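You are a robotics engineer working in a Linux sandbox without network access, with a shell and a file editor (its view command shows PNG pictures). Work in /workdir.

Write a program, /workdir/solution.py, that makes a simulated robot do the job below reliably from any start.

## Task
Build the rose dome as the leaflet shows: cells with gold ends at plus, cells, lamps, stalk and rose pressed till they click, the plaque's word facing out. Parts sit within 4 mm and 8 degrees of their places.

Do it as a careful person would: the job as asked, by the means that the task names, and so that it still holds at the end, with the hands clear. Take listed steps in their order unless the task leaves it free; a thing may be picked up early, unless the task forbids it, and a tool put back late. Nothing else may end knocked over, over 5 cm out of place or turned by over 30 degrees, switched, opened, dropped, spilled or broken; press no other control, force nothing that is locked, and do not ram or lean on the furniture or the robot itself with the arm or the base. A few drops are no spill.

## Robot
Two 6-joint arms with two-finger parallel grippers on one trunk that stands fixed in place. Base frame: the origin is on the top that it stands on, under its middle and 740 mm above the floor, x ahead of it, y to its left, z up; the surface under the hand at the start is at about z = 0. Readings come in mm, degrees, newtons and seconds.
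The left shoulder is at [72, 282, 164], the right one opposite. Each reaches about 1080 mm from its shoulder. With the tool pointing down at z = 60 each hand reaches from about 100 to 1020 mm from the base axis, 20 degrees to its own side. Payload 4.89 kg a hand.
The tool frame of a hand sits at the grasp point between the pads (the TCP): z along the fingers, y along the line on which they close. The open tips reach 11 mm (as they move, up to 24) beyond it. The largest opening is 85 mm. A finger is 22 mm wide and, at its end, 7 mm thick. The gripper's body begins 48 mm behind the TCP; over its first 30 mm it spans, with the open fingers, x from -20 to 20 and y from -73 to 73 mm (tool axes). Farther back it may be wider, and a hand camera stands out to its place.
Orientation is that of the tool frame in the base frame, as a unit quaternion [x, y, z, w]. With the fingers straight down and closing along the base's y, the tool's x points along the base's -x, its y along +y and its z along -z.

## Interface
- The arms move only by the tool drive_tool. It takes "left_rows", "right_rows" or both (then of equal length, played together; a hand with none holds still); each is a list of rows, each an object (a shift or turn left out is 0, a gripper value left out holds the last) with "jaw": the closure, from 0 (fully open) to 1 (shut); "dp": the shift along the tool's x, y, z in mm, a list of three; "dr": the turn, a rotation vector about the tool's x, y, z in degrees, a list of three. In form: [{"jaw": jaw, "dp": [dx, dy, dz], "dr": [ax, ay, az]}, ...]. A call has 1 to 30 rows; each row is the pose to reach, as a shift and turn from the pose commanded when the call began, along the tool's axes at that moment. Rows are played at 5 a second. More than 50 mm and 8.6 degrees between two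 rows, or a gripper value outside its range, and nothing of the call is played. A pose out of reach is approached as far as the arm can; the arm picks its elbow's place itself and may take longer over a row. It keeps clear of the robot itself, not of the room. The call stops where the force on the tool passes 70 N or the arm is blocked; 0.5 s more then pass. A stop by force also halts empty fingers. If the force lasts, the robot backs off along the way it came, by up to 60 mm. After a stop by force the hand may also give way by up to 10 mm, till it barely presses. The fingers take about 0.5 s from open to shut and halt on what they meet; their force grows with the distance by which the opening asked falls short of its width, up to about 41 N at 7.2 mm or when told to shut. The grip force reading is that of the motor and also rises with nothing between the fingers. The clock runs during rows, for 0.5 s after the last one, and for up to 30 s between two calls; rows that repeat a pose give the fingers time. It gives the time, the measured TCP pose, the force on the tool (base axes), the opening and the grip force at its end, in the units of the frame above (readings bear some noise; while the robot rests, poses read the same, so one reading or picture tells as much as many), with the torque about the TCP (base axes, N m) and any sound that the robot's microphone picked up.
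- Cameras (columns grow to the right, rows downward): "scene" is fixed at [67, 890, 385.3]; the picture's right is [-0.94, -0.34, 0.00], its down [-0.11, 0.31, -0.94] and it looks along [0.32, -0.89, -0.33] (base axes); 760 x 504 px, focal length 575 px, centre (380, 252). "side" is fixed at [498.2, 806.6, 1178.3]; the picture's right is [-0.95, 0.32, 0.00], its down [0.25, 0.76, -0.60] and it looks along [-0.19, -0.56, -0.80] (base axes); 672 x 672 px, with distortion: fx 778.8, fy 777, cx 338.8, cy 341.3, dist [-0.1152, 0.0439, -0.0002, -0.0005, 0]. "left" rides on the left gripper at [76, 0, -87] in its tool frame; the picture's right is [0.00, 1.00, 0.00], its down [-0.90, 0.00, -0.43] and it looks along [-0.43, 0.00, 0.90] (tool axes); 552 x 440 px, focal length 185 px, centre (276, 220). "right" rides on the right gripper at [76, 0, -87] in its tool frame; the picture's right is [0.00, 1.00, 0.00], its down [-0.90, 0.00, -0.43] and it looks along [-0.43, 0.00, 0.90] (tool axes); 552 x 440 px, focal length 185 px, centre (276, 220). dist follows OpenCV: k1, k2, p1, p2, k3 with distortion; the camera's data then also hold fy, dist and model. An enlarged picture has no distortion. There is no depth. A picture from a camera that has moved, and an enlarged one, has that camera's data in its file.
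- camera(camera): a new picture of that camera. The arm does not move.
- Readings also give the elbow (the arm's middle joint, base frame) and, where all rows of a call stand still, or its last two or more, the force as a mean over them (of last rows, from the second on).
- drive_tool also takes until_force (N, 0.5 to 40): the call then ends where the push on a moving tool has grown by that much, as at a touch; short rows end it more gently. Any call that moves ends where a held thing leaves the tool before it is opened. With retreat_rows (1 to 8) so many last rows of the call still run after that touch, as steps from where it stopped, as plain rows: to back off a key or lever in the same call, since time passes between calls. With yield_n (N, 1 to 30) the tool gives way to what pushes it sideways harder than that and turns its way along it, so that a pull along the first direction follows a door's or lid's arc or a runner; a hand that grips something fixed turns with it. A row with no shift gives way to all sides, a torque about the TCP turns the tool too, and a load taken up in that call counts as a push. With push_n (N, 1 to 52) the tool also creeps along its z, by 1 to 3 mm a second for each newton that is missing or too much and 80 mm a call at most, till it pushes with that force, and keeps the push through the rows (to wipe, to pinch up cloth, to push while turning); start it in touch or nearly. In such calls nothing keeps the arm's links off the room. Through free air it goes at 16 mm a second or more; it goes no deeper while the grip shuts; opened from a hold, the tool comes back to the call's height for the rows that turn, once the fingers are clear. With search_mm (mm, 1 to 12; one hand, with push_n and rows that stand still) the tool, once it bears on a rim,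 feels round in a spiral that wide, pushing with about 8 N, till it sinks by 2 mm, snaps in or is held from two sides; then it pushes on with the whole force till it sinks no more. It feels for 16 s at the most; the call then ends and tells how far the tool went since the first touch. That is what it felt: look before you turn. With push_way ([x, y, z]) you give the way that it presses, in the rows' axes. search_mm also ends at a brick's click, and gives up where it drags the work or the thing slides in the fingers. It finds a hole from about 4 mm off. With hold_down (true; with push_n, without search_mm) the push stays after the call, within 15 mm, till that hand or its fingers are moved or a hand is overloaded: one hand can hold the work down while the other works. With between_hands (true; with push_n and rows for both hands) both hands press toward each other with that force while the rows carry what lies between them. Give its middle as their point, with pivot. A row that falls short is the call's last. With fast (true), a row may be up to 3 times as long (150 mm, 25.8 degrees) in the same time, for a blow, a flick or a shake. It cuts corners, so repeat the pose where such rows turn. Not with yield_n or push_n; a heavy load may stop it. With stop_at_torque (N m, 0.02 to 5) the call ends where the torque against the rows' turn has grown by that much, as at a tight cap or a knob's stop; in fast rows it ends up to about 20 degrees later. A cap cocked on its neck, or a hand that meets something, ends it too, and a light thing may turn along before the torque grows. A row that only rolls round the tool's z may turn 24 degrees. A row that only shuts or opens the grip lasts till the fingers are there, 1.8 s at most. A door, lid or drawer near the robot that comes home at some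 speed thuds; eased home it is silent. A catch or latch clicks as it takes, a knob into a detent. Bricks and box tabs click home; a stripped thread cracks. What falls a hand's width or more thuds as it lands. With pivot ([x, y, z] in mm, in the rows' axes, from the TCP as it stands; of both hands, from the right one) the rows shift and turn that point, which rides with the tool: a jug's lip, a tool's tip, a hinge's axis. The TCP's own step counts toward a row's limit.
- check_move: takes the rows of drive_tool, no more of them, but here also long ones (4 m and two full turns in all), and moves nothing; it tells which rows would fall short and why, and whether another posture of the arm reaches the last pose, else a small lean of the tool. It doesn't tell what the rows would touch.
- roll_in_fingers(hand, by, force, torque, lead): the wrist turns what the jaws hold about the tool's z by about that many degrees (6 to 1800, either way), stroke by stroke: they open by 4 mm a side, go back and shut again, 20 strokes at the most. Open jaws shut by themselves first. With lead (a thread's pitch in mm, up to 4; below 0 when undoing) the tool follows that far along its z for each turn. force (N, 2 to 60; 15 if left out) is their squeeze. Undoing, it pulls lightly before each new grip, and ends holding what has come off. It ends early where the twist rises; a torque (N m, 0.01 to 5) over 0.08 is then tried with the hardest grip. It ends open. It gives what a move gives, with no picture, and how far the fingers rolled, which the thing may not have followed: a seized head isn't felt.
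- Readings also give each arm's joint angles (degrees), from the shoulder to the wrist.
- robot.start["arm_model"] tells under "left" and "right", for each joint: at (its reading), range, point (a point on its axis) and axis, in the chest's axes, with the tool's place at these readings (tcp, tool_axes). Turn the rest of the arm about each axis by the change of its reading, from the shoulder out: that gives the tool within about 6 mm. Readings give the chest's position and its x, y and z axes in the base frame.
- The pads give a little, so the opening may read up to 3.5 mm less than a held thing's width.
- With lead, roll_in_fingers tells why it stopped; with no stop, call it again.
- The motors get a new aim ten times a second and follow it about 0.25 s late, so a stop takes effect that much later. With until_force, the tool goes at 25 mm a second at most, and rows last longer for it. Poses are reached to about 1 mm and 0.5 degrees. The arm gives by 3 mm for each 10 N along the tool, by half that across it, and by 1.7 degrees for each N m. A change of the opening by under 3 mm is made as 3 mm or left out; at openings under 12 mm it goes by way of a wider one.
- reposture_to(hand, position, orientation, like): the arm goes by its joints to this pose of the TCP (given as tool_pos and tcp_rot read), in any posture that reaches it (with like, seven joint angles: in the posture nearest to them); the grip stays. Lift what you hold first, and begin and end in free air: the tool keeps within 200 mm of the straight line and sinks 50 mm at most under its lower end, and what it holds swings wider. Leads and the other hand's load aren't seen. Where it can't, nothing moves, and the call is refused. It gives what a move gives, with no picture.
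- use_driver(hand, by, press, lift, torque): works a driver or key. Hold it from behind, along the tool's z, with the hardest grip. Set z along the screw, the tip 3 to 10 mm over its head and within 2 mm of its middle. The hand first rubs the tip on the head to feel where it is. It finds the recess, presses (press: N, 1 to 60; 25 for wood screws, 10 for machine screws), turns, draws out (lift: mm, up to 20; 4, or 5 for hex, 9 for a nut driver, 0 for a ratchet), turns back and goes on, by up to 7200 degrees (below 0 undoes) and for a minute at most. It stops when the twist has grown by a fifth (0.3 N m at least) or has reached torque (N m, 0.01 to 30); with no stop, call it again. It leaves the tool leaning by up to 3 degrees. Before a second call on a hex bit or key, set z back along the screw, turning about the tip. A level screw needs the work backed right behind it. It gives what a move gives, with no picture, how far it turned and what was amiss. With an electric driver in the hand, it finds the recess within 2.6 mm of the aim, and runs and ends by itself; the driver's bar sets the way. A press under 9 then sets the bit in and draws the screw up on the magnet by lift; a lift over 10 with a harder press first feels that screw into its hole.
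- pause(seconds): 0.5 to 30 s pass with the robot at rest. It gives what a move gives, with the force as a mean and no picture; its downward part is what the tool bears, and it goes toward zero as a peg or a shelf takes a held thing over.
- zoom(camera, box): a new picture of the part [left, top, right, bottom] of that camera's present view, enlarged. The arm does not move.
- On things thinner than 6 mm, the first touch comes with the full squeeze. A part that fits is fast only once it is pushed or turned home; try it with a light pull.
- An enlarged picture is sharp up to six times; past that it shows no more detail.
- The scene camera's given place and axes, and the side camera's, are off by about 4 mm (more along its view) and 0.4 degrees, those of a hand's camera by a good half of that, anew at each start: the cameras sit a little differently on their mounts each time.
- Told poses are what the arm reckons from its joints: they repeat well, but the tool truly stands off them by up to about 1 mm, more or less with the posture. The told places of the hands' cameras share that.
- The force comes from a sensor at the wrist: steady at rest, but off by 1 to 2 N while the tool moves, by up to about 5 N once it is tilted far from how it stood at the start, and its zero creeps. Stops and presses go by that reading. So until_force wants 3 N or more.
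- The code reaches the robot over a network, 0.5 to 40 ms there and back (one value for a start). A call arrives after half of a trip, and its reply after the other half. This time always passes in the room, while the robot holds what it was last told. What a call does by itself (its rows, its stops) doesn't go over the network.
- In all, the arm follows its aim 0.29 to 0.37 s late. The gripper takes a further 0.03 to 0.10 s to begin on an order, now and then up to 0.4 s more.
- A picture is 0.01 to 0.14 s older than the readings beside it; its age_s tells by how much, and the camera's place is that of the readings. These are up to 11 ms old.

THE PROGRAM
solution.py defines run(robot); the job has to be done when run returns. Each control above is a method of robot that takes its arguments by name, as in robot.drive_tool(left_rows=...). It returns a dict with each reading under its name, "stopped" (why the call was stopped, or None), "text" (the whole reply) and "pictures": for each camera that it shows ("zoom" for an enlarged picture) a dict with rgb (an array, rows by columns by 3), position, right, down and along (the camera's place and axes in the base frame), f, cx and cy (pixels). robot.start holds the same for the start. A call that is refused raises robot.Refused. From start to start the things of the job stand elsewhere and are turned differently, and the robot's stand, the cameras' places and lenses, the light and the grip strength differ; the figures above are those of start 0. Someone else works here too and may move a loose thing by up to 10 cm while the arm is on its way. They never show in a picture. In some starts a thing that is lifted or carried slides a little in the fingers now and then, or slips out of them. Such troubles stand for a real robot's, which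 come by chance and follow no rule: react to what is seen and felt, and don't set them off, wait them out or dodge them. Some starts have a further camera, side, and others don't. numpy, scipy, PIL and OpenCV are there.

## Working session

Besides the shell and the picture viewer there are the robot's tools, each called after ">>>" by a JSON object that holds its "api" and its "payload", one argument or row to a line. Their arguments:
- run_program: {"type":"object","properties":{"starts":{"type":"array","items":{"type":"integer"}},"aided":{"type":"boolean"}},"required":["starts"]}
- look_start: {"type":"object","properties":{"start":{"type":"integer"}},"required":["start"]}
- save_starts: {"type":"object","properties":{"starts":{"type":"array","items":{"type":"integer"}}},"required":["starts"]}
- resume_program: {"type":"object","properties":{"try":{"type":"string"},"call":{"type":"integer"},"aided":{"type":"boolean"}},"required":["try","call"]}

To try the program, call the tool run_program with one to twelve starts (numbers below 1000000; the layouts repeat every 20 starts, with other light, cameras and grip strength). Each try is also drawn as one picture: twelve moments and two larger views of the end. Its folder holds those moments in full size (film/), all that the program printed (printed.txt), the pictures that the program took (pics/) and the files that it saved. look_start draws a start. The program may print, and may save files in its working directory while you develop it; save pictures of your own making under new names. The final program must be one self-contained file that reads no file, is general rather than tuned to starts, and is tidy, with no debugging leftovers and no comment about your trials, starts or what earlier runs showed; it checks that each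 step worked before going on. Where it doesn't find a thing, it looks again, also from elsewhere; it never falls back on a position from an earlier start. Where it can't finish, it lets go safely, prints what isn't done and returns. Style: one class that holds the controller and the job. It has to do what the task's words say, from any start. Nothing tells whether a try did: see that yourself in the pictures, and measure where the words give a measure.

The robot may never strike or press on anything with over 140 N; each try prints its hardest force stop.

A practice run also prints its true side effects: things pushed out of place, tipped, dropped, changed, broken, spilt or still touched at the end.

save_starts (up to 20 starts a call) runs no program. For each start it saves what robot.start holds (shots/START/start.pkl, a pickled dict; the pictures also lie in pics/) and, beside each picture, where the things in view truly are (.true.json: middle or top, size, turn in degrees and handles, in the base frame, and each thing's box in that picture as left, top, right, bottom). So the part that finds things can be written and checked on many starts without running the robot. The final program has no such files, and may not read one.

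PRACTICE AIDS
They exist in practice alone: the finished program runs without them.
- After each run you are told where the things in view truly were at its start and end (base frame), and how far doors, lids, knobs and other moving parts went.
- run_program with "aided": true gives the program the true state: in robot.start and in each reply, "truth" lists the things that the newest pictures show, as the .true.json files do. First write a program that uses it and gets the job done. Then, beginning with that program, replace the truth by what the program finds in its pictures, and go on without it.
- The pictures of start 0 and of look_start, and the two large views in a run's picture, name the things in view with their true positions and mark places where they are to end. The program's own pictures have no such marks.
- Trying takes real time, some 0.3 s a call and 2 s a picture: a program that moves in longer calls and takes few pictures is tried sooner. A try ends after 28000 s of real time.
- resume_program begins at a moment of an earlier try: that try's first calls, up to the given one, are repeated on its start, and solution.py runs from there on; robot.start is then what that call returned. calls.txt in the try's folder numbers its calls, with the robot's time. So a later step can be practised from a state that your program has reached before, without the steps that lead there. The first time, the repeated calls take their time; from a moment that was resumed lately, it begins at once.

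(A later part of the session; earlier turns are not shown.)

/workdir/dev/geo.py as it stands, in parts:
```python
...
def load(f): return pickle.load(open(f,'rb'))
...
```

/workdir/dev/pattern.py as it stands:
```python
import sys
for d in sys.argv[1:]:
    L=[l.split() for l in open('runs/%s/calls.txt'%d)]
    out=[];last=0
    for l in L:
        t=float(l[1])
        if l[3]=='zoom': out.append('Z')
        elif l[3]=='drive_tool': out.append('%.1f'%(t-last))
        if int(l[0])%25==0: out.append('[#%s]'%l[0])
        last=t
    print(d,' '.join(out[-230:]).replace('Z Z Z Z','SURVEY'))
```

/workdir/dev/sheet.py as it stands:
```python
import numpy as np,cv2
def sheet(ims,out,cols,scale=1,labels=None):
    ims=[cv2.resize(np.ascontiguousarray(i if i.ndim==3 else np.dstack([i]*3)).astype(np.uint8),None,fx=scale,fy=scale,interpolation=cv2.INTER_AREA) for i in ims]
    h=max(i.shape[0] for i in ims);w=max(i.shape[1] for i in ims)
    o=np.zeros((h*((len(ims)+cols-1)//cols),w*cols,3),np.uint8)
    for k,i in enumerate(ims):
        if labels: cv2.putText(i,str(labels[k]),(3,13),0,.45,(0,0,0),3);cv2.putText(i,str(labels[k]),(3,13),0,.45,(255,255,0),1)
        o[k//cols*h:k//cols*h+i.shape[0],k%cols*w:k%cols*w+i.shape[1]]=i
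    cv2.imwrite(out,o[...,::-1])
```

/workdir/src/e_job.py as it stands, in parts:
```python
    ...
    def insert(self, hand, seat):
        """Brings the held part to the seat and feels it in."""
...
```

View /tmp/a.png

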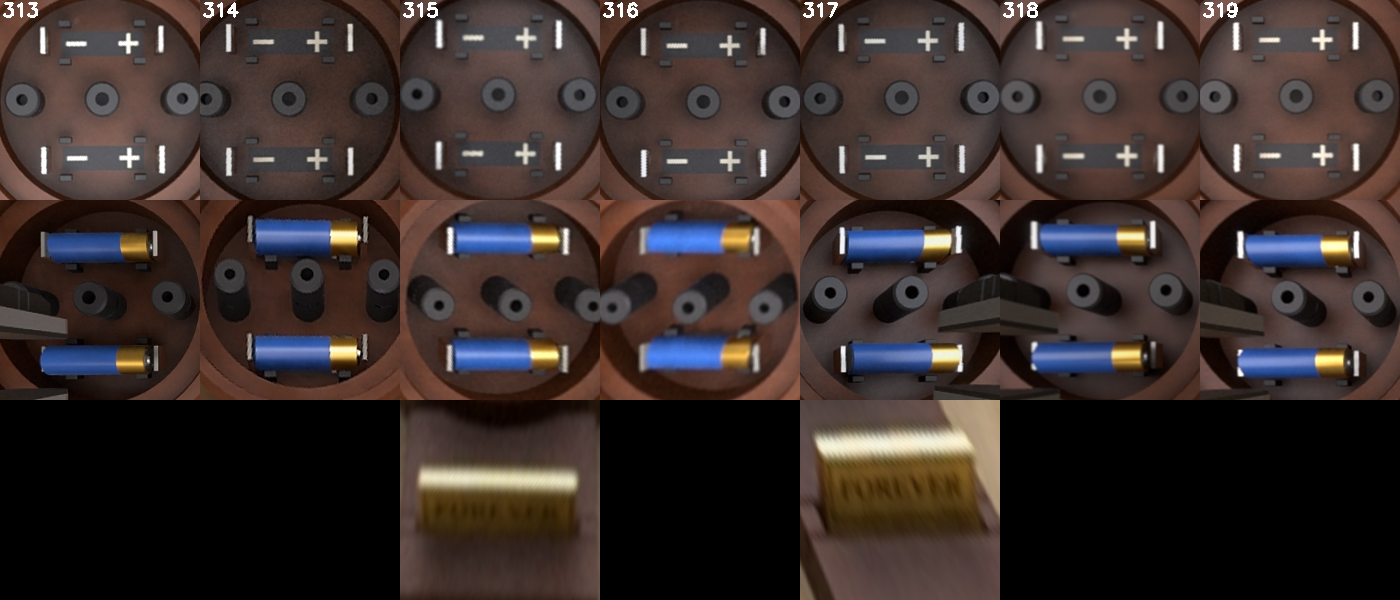

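>>> {"api": "run_program", "payload": {
  "starts": [320,321,322,323,324,325]
}}

```text
start 320: the program ran to its end; ended at 732 s after 563 calls; force stops 0; side effects: none; picture: runs/071_start320/film.png
truly, at the start (base frame, mm): dome base middle [279.0, 19.0, 15.0], turned -63.0 degrees; moss deck middle [434.0, 261.0, 16.0], turned -2.0 degrees; rose leaf collar middle [355.0, -336.0, 17.0], turned -135.0 degrees; brass plaque middle [255.0, -270.0, 22.0], turned -90.0 degrees; clear dome middle [494.0, -249.0, 88.0], turned -31.0 degrees; battery cell middle [212.0, 399.0, 15.0], turned -81.0 degrees; battery cell middle [226.0, 310.0, 15.0], turned -81.0 degrees; lamp plug middle [342.0, 391.0, 15.0], turned 46.0 degrees; lamp plug middle [354.0, 335.0, 15.0], turned 91.0 degrees; rose stalk middle [335.0, -155.0, 48.0], turned -90.0 degrees; velvet rose head middle [224.0, -167.0, 35.0], turned 142.0 degrees; rose dome leaflet middle [629.0, 70.0, 133.0], turned -90.0 degrees; rose dome trimmings board middle [360.0, -230.0, 11.0], turned -90.0 degrees; rose dome parts board middle [327.0, 371.0, 10.0], turned -81.0 degrees
truly, at the end (base frame, mm): dome base middle [280.0, 20.0, 15.0], turned -63.0 degrees; moss deck middle [292.0, 25.0, 33.0], turned -63.0 degrees; rose leaf collar middle [291.0, 26.0, 63.0], turned -63.0 degrees; brass plaque middle [216.0, -13.0, 20.0], turned -63.0 degrees; clear dome middle [290.0, 27.0, 104.0], turned 11.0 degrees; battery cell middle [267.0, 14.0, 14.0], turned -63.0 degrees; battery cell middle [317.0, 39.0, 13.0], turned -63.0 degrees; lamp plug middle [308.0, -6.0, 35.0], turned 36.0 degrees; lamp plug middle [275.0, 58.0, 35.0], turned 73.0 degrees; rose stalk middle [292.0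, 26.0, 57.0], turned -82.0 degrees; velvet rose head middle [292.0, 26.0, 111.0], turned 154.0 degrees
The rose dome is built.

start 321: the program ran to its end; ended at 816 s after 627 calls; force stops 0; side effects: none; picture: runs/071_start321/film.png
truly, at the start (base frame, mm): dome base middle [354.0, 51.0, 15.0], turned 114.0 degrees; moss deck middle [514.0, 370.0, 17.0], turned -87.0 degrees; rose leaf collar middle [343.0, -262.0, 17.0], turned -92.0 degrees; brass plaque middle [263.0, -265.0, 22.0], turned -92.0 degrees; clear dome middle [471.0, -268.0, 88.0], turned -132.0 degrees; battery cell middle [256.0, 410.0, 15.0], turned -96.0 degrees; battery cell middle [246.0, 320.0, 15.0], turned -96.0 degrees; lamp plug middle [356.0, 414.0, 15.0], turned -137.0 degrees; lamp plug middle [337.0, 263.0, 15.0], turned 119.0 degrees; rose stalk middle [347.0, -152.0, 48.0], turned -92.0 degrees; velvet rose head middle [126.0, -207.0, 27.0], turned -137.0 degrees; rose dome leaflet middle [640.0, 66.0, 133.0], turned -89.0 degrees; rose dome parts board middle [359.0, 354.0, 10.0], turned -96.0 degrees; rose dome trimmings board middle [369.0, -228.0, 11.0], turned -92.0 degrees
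truly, at the end (base frame, mm): dome base middle [351.0, 49.0, 15.0], turned 114.0 degrees; moss deck middle [338.0, 44.0, 33.0], turned 114.0 degrees; rose leaf collar middle [339.0, 44.0, 63.0], turned -67.0 degrees; brass plaque middle [416.0, 79.0, 20.0], turned 114.0 degrees; clear dome middle [339.0, 44.0, 104.0], turned -91.0 degrees; battery cell middle [364.0, 55.0, 14.0], turned 114.0 degrees; battery cell middle [313.0, 32.0, 14.0], turned 114.0 degrees; lamp plug middle [324.0, 77.0, 35.0], turned 72.0 degrees; lamp plug middle [353.0, 11.0, 35.0], turned 24.0 degrees; rose stalk middle [338.0, 43.0, 57.0], turned -90.0 degrees; velvet rose head middle [338.0, 43.0, 111.0], turned -128.0 degrees
Trying again: the left hand was stopped: stopped in row 7 (left hand): the held thing left the tool; the commanded pose is now the measured one
The rose dome is built.

start 322: the program ran to its end; ended at 791 s after 609 calls; force stops 0; side effects: none; picture: runs/071_start322/film.png
truly, at the start (base frame, mm): dome base middle [279.0, 108.0, 15.0], turned -100.0 degrees; moss deck middle [503.0, 457.0, 17.0], turned 136.0 degrees; rose leaf collar middle [317.0, -308.0, 9.0], turned -179.0 degrees; brass plaque middle [255.0, -220.0, 22.0], turned -90.0 degrees; clear dome middle [432.0, -133.0, 88.0], turned 170.0 degrees; battery cell middle [263.0, 428.0, 15.0], turned -90.0 degrees; battery cell middle [263.0, 338.0, 15.0], turned -90.0 degrees; lamp plug middle [402.0, 527.0, 7.0], turned 110.0 degrees; lamp plug middle [455.0, 241.0, 7.0], turned -178.0 degrees; rose stalk middle [335.0, -105.0, 48.0], turned -90.0 degrees; velvet rose head middle [118.0, -61.0, 27.0], turned 104.0 degrees; rose dome leaflet middle [636.0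, 57.0, 133.0], turned -90.0 degrees; rose dome trimmings board middle [360.0, -180.0, 11.0], turned -90.0 degrees
truly, at the end (base frame, mm): dome base middle [279.0, 109.0, 15.0], turned -100.0 degrees; moss deck middle [293.0, 106.0, 33.0], turned 80.0 degrees; rose leaf collar middle [292.0, 107.0, 63.0], turned -100.0 degrees; brass plaque middle [209.0, 120.0, 20.0], turned -100.0 degrees; clear dome middle [294.0, 107.0, 104.0], turned -154.0 degrees; battery cell middle [265.0, 111.0, 13.0], turned -99.0 degrees; lamp plug middle [287.0, 71.0, 35.0], turned -113.0 degrees; lamp plug middle [299.0, 142.0, 35.0], turned 6.0 degrees; rose stalk middle [293.0, 107.0, 57.0], turned -71.0 degrees; velvet rose head middle [293.0, 107.0, 111.0], turned 95.0 degrees
The rose dome is built.

start 323: the program ran to its end; ended at 941 s after 713 calls; force stops 0; side effects: none; picture: runs/071_start323/film.png
truly, at the start (base frame, mm): dome base middle [265.0, 89.0, 15.0], turned 36.0 degrees; moss deck middle [431.0, 309.0, 17.0], turned -177.0 degrees; rose leaf collar middle [291.0, -288.0, 17.0], turned -99.0 degrees; brass plaque middle [255.0, -270.0, 22.0], turned -90.0 degrees; clear dome middle [434.0, -309.0, 88.0], turned 9.0 degrees; battery cell middle [246.0, 443.0, 15.0], turned -100.0 degrees; battery cell middle [231.0, 354.0, 15.0], turned -100.0 degrees; lamp plug middle [294.0, 465.0, 15.0], turned 38.0 degrees; lamp plug middle [359.0, 393.0, 15.0], turned 66.0 degrees; rose stalk middle [335.0, -155.0, 48.0], turned -90.0 degrees; velvet rose head middle [182.0, -210.0, 27.0], turned -63.0 degrees; rose dome leaflet middle [632.0, -10.0, 133.0], turned -88.0 degrees; rose dome parts board middle [346.0, 380.0,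 10.0], turned -100.0 degrees; rose dome trimmings board middle [360.0, -230.0, 11.0], turned -90.0 degrees
truly, at the end (base frame, mm): dome base middle [266.0, 87.0, 15.0], turned 36.0 degrees; moss deck middle [258.0, 98.0, 33.0], turned -143.0 degrees; rose leaf collar middle [258.0, 98.0, 63.0], turned -144.0 degrees; brass plaque middle [308.0, 29.0, 20.0], turned 36.0 degrees; clear dome middle [258.0, 97.0, 104.0], turned 60.0 degrees; battery cell middle [274.0, 75.0, 14.0], turned 36.0 degrees; battery cell middle [241.0, 120.0, 14.0], turned 36.0 degrees; lamp plug middle [287.0, 119.0, 36.0], turned -180.0 degrees; lamp plug middle [228.0, 77.0, 35.0], turned 79.0 degrees; rose stalk middle [258.0, 98.0, 57.0], turned -179.0 degrees; velvet rose head middle [258.0, 98.0, 111.0], turned -42.0 degrees
Trying again: the right hand was stopped: stopped in row 6 (right hand): the held thing left the tool; the commanded pose is now the measured one
The rose dome is built.

start 324: the program ran to its end; ended at 977 s after 734 calls; force stops 0; side effects: none; picture: runs/071_start324/film.png
truly, at the start (base frame, mm): dome base middle [255.0, 84.0, 15.0], turned -84.0 degrees; moss deck middle [401.0, 447.0, 17.0], turned 27.0 degrees; rose leaf collar middle [292.0, -349.0, 15.0], turned 113.0 degrees; brass plaque middle [221.0, -262.0, 22.0], turned -92.0 degrees; clear dome middle [423.0, -248.0, 88.0], turned 176.0 degrees; battery cell middle [251.0, 385.0, 15.0], turned -90.0 degrees; battery cell middle [251.0, 295.0, 15.0], turned -90.0 degrees; lamp plug middle [282.0, 400.0, 15.0], turned -117.0 degrees; lamp plug middle [512.0, 279.0, 15.0], turned -121.0 degrees; rose stalk middle [305.0, -149.0, 48.0], turned -92.0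 degrees; velvet rose head middle [221.0, -182.0, 35.0], turned -40.0 degrees; rose dome leaflet middle [630.0, 33.0, 133.0], turned -90.0 degrees; rose dome parts board middle [360.0, 340.0, 10.0], turned -90.0 degrees; rose dome trimmings board middle [328.0, -225.0, 11.0], turned -92.0 degrees
truly, at the end (base frame, mm): dome base middle [256.0, 85.0, 15.0], turned -83.0 degrees; moss deck middle [270.0, 86.0, 33.0], turned -83.0 degrees; rose leaf collar middle [269.0, 87.0, 63.0], turned 97.0 degrees; brass plaque middle [183.0, 77.0, 20.0], turned -83.0 degrees; clear dome middle [270.0, 87.0, 104.0], turned -132.0 degrees; battery cell middle [242.0, 83.0, 13.0], turned -84.0 degrees; battery cell middle [298.0, 89.0, 13.0], turned -84.0 degrees; lamp plug middle [266.0, 122.0, 35.0], turned -74.0 degrees; lamp plug middle [274.0, 50.0, 35.0], turned -35.0 degrees; rose stalk middle [270.0, 86.0, 57.0], turned -72.0 degrees; velvet rose head middle [269.0, 86.0, 111.0], turned -18.0 degrees
Trying again: the right hand was stopped: stopped in row 6 (right hand): the held thing left the tool; the commanded pose is now the measured one
Trying again: the right hand was stopped: out of reach
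The rose dome is built.

start 325: the program ran to its end; ended at 758 s after 576 calls; force stops 0; side effects: none; picture: runs/071_start325/film.png
truly, at the start (base frame, mm): dome base middle [326.0, -58.0, 15.0], turned 113.0 degrees; moss deck middle [414.0, 320.0, 17.0], turned -6.0 degrees; rose leaf collar middle [285.0, -365.0, 17.0], turned -90.0 degrees; brass plaque middle [205.0, -370.0, 22.0], turned -90.0 degrees; clear dome middle [450.0, -379.0, 88.0], turned 6.0 degrees; battery cell middle [208.0, 281.0, 15.0], turned -92.0 degrees; battery cell middle [204.0, 191.0, 15.0], turned -92.0 degrees; lamp plug middle [398.0, 151.0, 15.0], turned -47.0 degrees; lamp plug middle [245.0, 333.0, 15.0], turned 66.0 degrees; rose stalk middle [285.0, -255.0, 48.0], turned -90.0 degrees; velvet rose head middle [103.0, -229.0, 27.0], turned 83.0 degrees; rose dome leaflet middle [585.0, -45.0, 133.0], turned -90.0 degrees; rose dome parts board middle [314.0, 232.0, 10.0], turned -92.0 degrees
truly, at the end (base frame, mm): dome base middle [328.0, -58.0, 15.0], turned 113.0 degrees; moss deck middle [316.0, -63.0, 33.0], turned -67.0 degrees; rose leaf collar middle [315.0, -63.0, 63.0], turned -68.0 degrees; brass plaque middle [394.0, -29.0, 20.0], turned 113.0 degrees; clear dome middle [316.0, -62.0, 104.0], turned 60.0 degrees; battery cell middle [341.0, -52.0, 14.0], turned 113.0 degrees; battery cell middle [290.0, -74.0, 14.0], turned 112.0 degrees; lamp plug middle [330.0, -96.0, 36.0], turned 22.0 degrees; lamp plug middle [302.0, -30.0, 35.0], turned 37.0 degrees; rose stalk middle [316.0, -63.0, 57.0], turned -49.0 degrees; velvet rose head middle [316.0, -63.0, 111.0], turned 46.0 degrees
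The rose dome is built.
```

```bash
cd /workdir; python3 dev/proof.py 071_start320:279,19,-63 071_start321:353,50,114 071_start322:279,108,-100 071_start323:265,88,36 071_start324:255,84,-84 071_start325:327,-58,113; cp /tmp/a.png /tmp/b.png
cd runs/071_start324/pics; python3 - <<'E'
import glob,json,cv2,sys
sys.path.insert(0,'/workdir/dev')
from sheet import sheet
fs=[f for f in sorted(glob.glob('*_zoom.png')) if int(f.split('_')[0])>400]
fs=[f for f in fs if json.load(open(f[:-3]+'json'))['position'][2]<420]
sheet([cv2.imread(f)[...,::-1] for f in fs],'/tmp/a.png',12,0.23,[f.split('_')[0] for f in fs])
E
```

```text
(no output)
```

View /tmp/b.png

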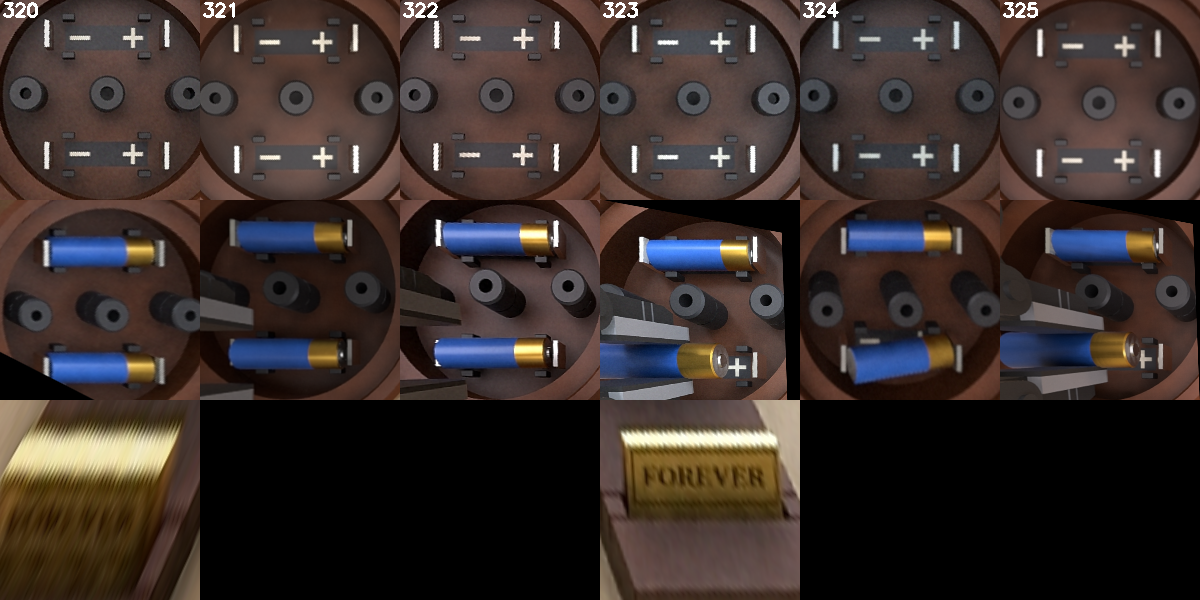

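View /tmp/a.png

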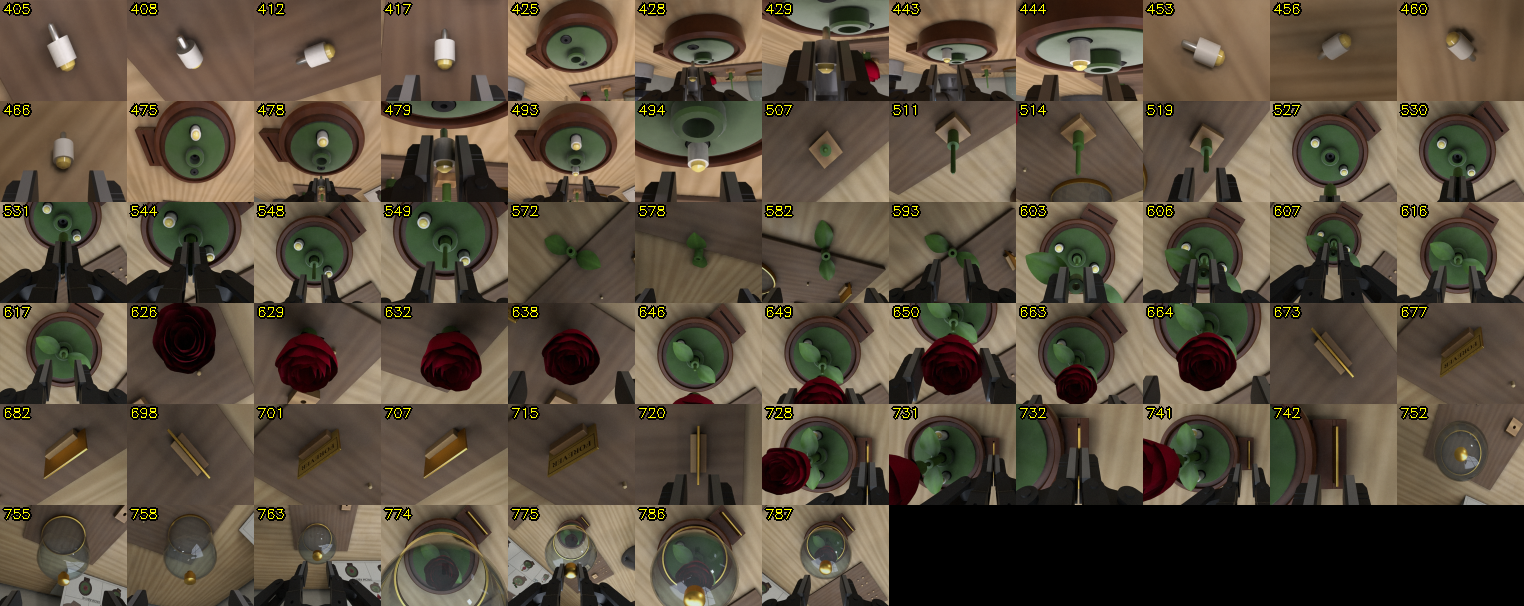

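```bash
cd /workdir; python3 - <<'E'
import glob,json,cv2,sys,numpy as np
sys.path.insert(0,'dev')
from sheet import sheet
ims=[];labs=[]
for s in (322,324):
    keep=[]
    for f in sorted(glob.glob('runs/071_start%d/pics/*_zoom.png'%s)):
        im=cv2.imread(f); n=int(f.split('/')[-1].split('_')[0])
        if 100<n<400 and ((im[...,0].astype(int)-im[...,2]>50).sum()>150): keep.append((n,im))
    for n,im in keep[-5:]: ims.append(im[...,::-1]); labs.append('%d #%d'%(s,n))
sheet(ims,'/tmp/a.png',5,0.5,labs)
E
python3 dev/pattern.py 071_start322 >/dev/null; sed -n '150,185p' runs/071_start322/calls.txt | awk '{printf "%s:%s:%s ",$1,$2,substr($4,1,1)}'; echo
cmp solution.py runs/069_start306/solution.py && cmp solution.py runs/071_start325/solution.py && echo "same file in all tries"
grep -nE "^class |open\(|truth|pickle|imread|imwrite|import " solution.py; grep -n "print(" solution.py; grep -nE "#" solution.py | grep -v -- "-----"; cat runs/0{69,70,71}_*/printed.txt | cut -c1-90 | sed 's/row [0-9]*/row N/' | sort | uniq -c; cp solution.py /tmp/final_v2.py
```

```text
150:197.4:d 151:200.2:d 152:201.8:d 153:204.0:d 154:204.2:c 155:204.2:c 156:207.6:d 157:207.6:z 158:207.7:c 159:209.5:d 160:209.5:z 161:209.5:z 162:210.6:d 163:211.8:d 164:213.1:d 165:216.3:d 166:217.3:d 167:218.3:d 168:219.9:d 169:222.5:d 170:222.6:z 171:222.6:z 172:222.6:c 173:224.2:d 174:225.8:d 175:229.9:d 176:231.1:d 177:232.3:d 178:233.5:d 179:234.6:d 180:236.0:d 181:238.8:d 182:238.9:c 183:244.5:d 184:244.6:c 185:247.4:d 
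same file in all tries
5:import contextlib
6:import itertools
7:from types import SimpleNamespace
9:import cv2
10:import numpy as np
11:from scipy.spatial.transform import Rotation
715:class RoseDomeBuilder:
1589:                print("Trying again:", trouble)
1601:            print("Giving up:", trouble)
1606:        print("Not fitted: " + ", ".join(missing) if missing else "The rose dome is built.")
168:# Each colour field rises by about 1 on entering that colour. u = log(R/G), v = log(G/B), b = log(brightness).
539:TOPPLING = (turn(X, -15), turn(X, -165))  # let go like this, the plaque falls on its back
1361:            if blocked and kind is STALK:  # it has slid down between the fingers, which hide that from the camera
1471:        on_leaf_tip = held.kind is COLLAR and abs(pose[2, 0]) > 0.5  # its upper leaf has to fall through between the fingers
1532:            thing.pose = frame(place(thing.pose), Z, thing.pose[:3, 0])  # gripped at a slant, it would jam in its slot
     20 The rose dome is built.
      1 Trying again: the cell is no longer where it was
      1 Trying again: the fingers met something on their way to the lamp
      2 Trying again: the left hand was stopped: stopped in row N (left hand): the held thing left
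      1 Trying again: the right hand was stopped: out of reach
      3 Trying again: the right hand was stopped: stopped in row N (right hand): the held thing l
      3 Trying again: the right hand was stopped: stopped in row N (right hand): the held thing le
      1 Trying again: the rose does not go into its place
```

View /tmp/a.png

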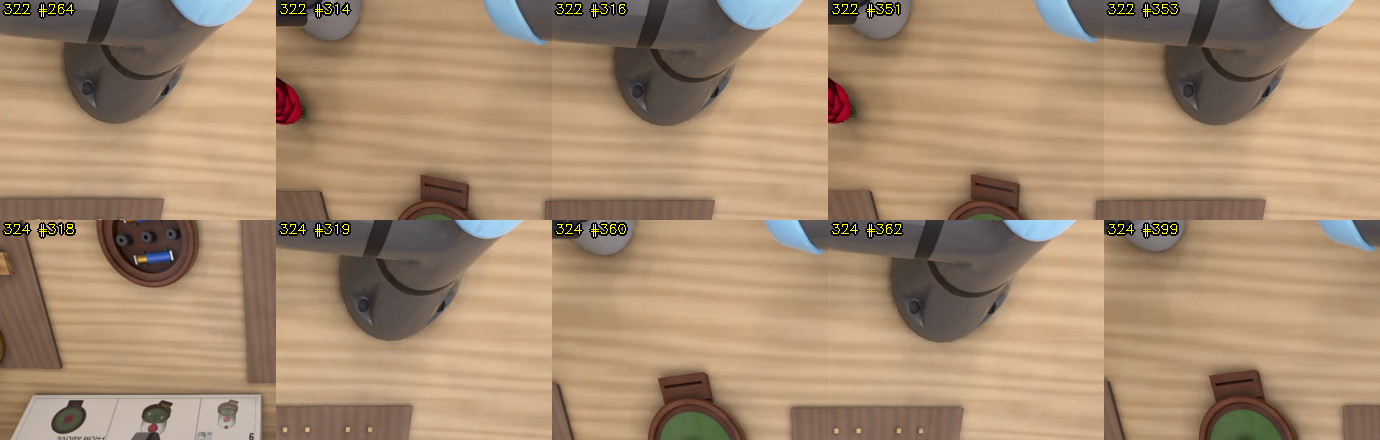

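```bash
cd /workdir; python3 - <<'E'
import glob,json,cv2,sys,numpy as np
sys.path.insert(0,'dev')
from sheet import sheet
ims=[];labs=[]
for s,lo,hi in ((322,175,250),(324,290,356)):
    for f in sorted(glob.glob('runs/071_start%d/pics/*_zoom.png'%s)):
        n=int(f.split('/')[-1].split('_')[0])
        if lo<n<hi and json.load(open(f[:-3]+'json'))['position'][2]<420:
            ims.append(cv2.imread(f)[...,::-1]); labs.append('%d #%d'%(s,n))
sheet(ims,'/tmp/a.png',6,0.45,labs)
E
```

```text
(no output)
```

View /tmp/a.png

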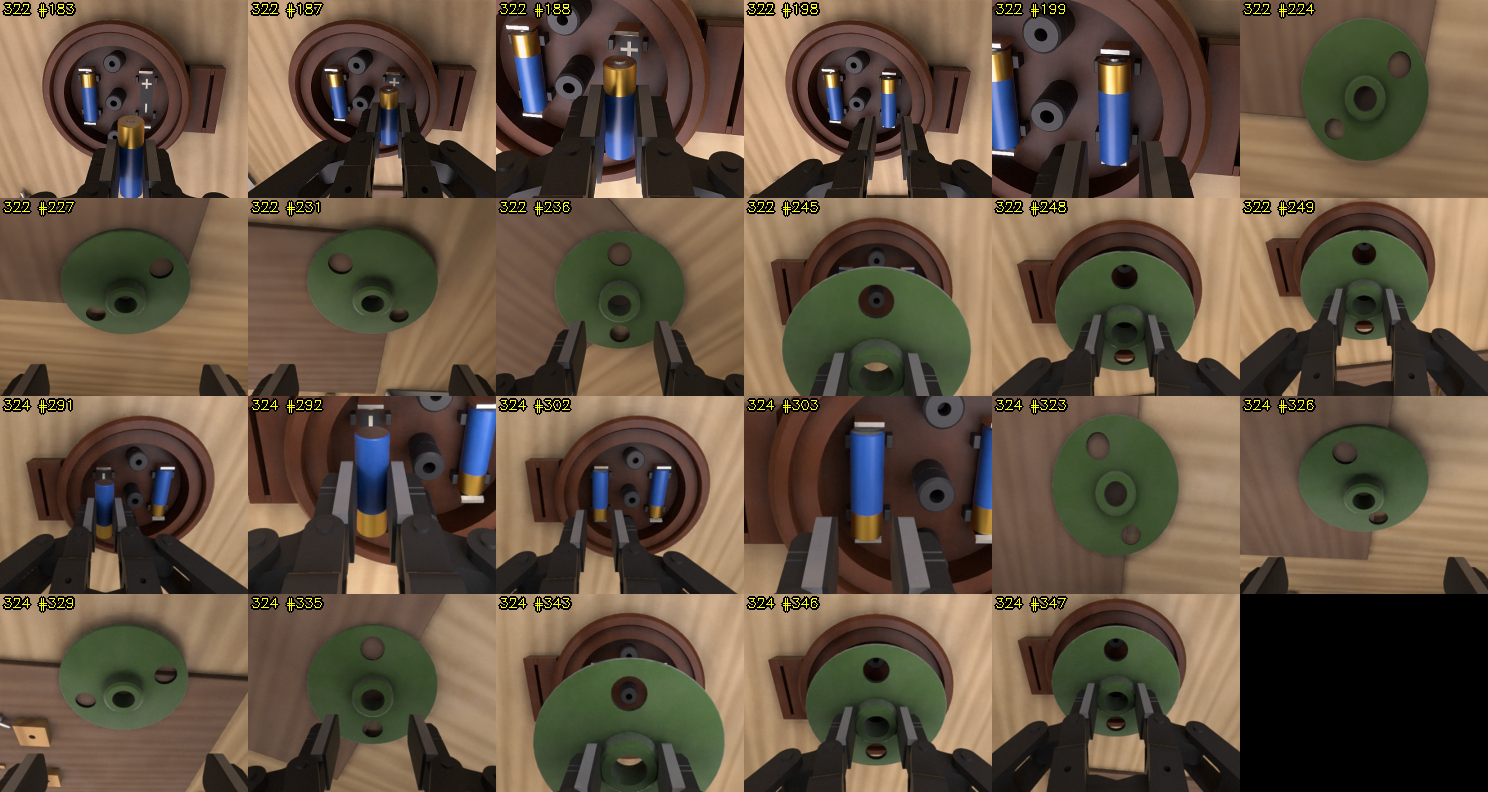

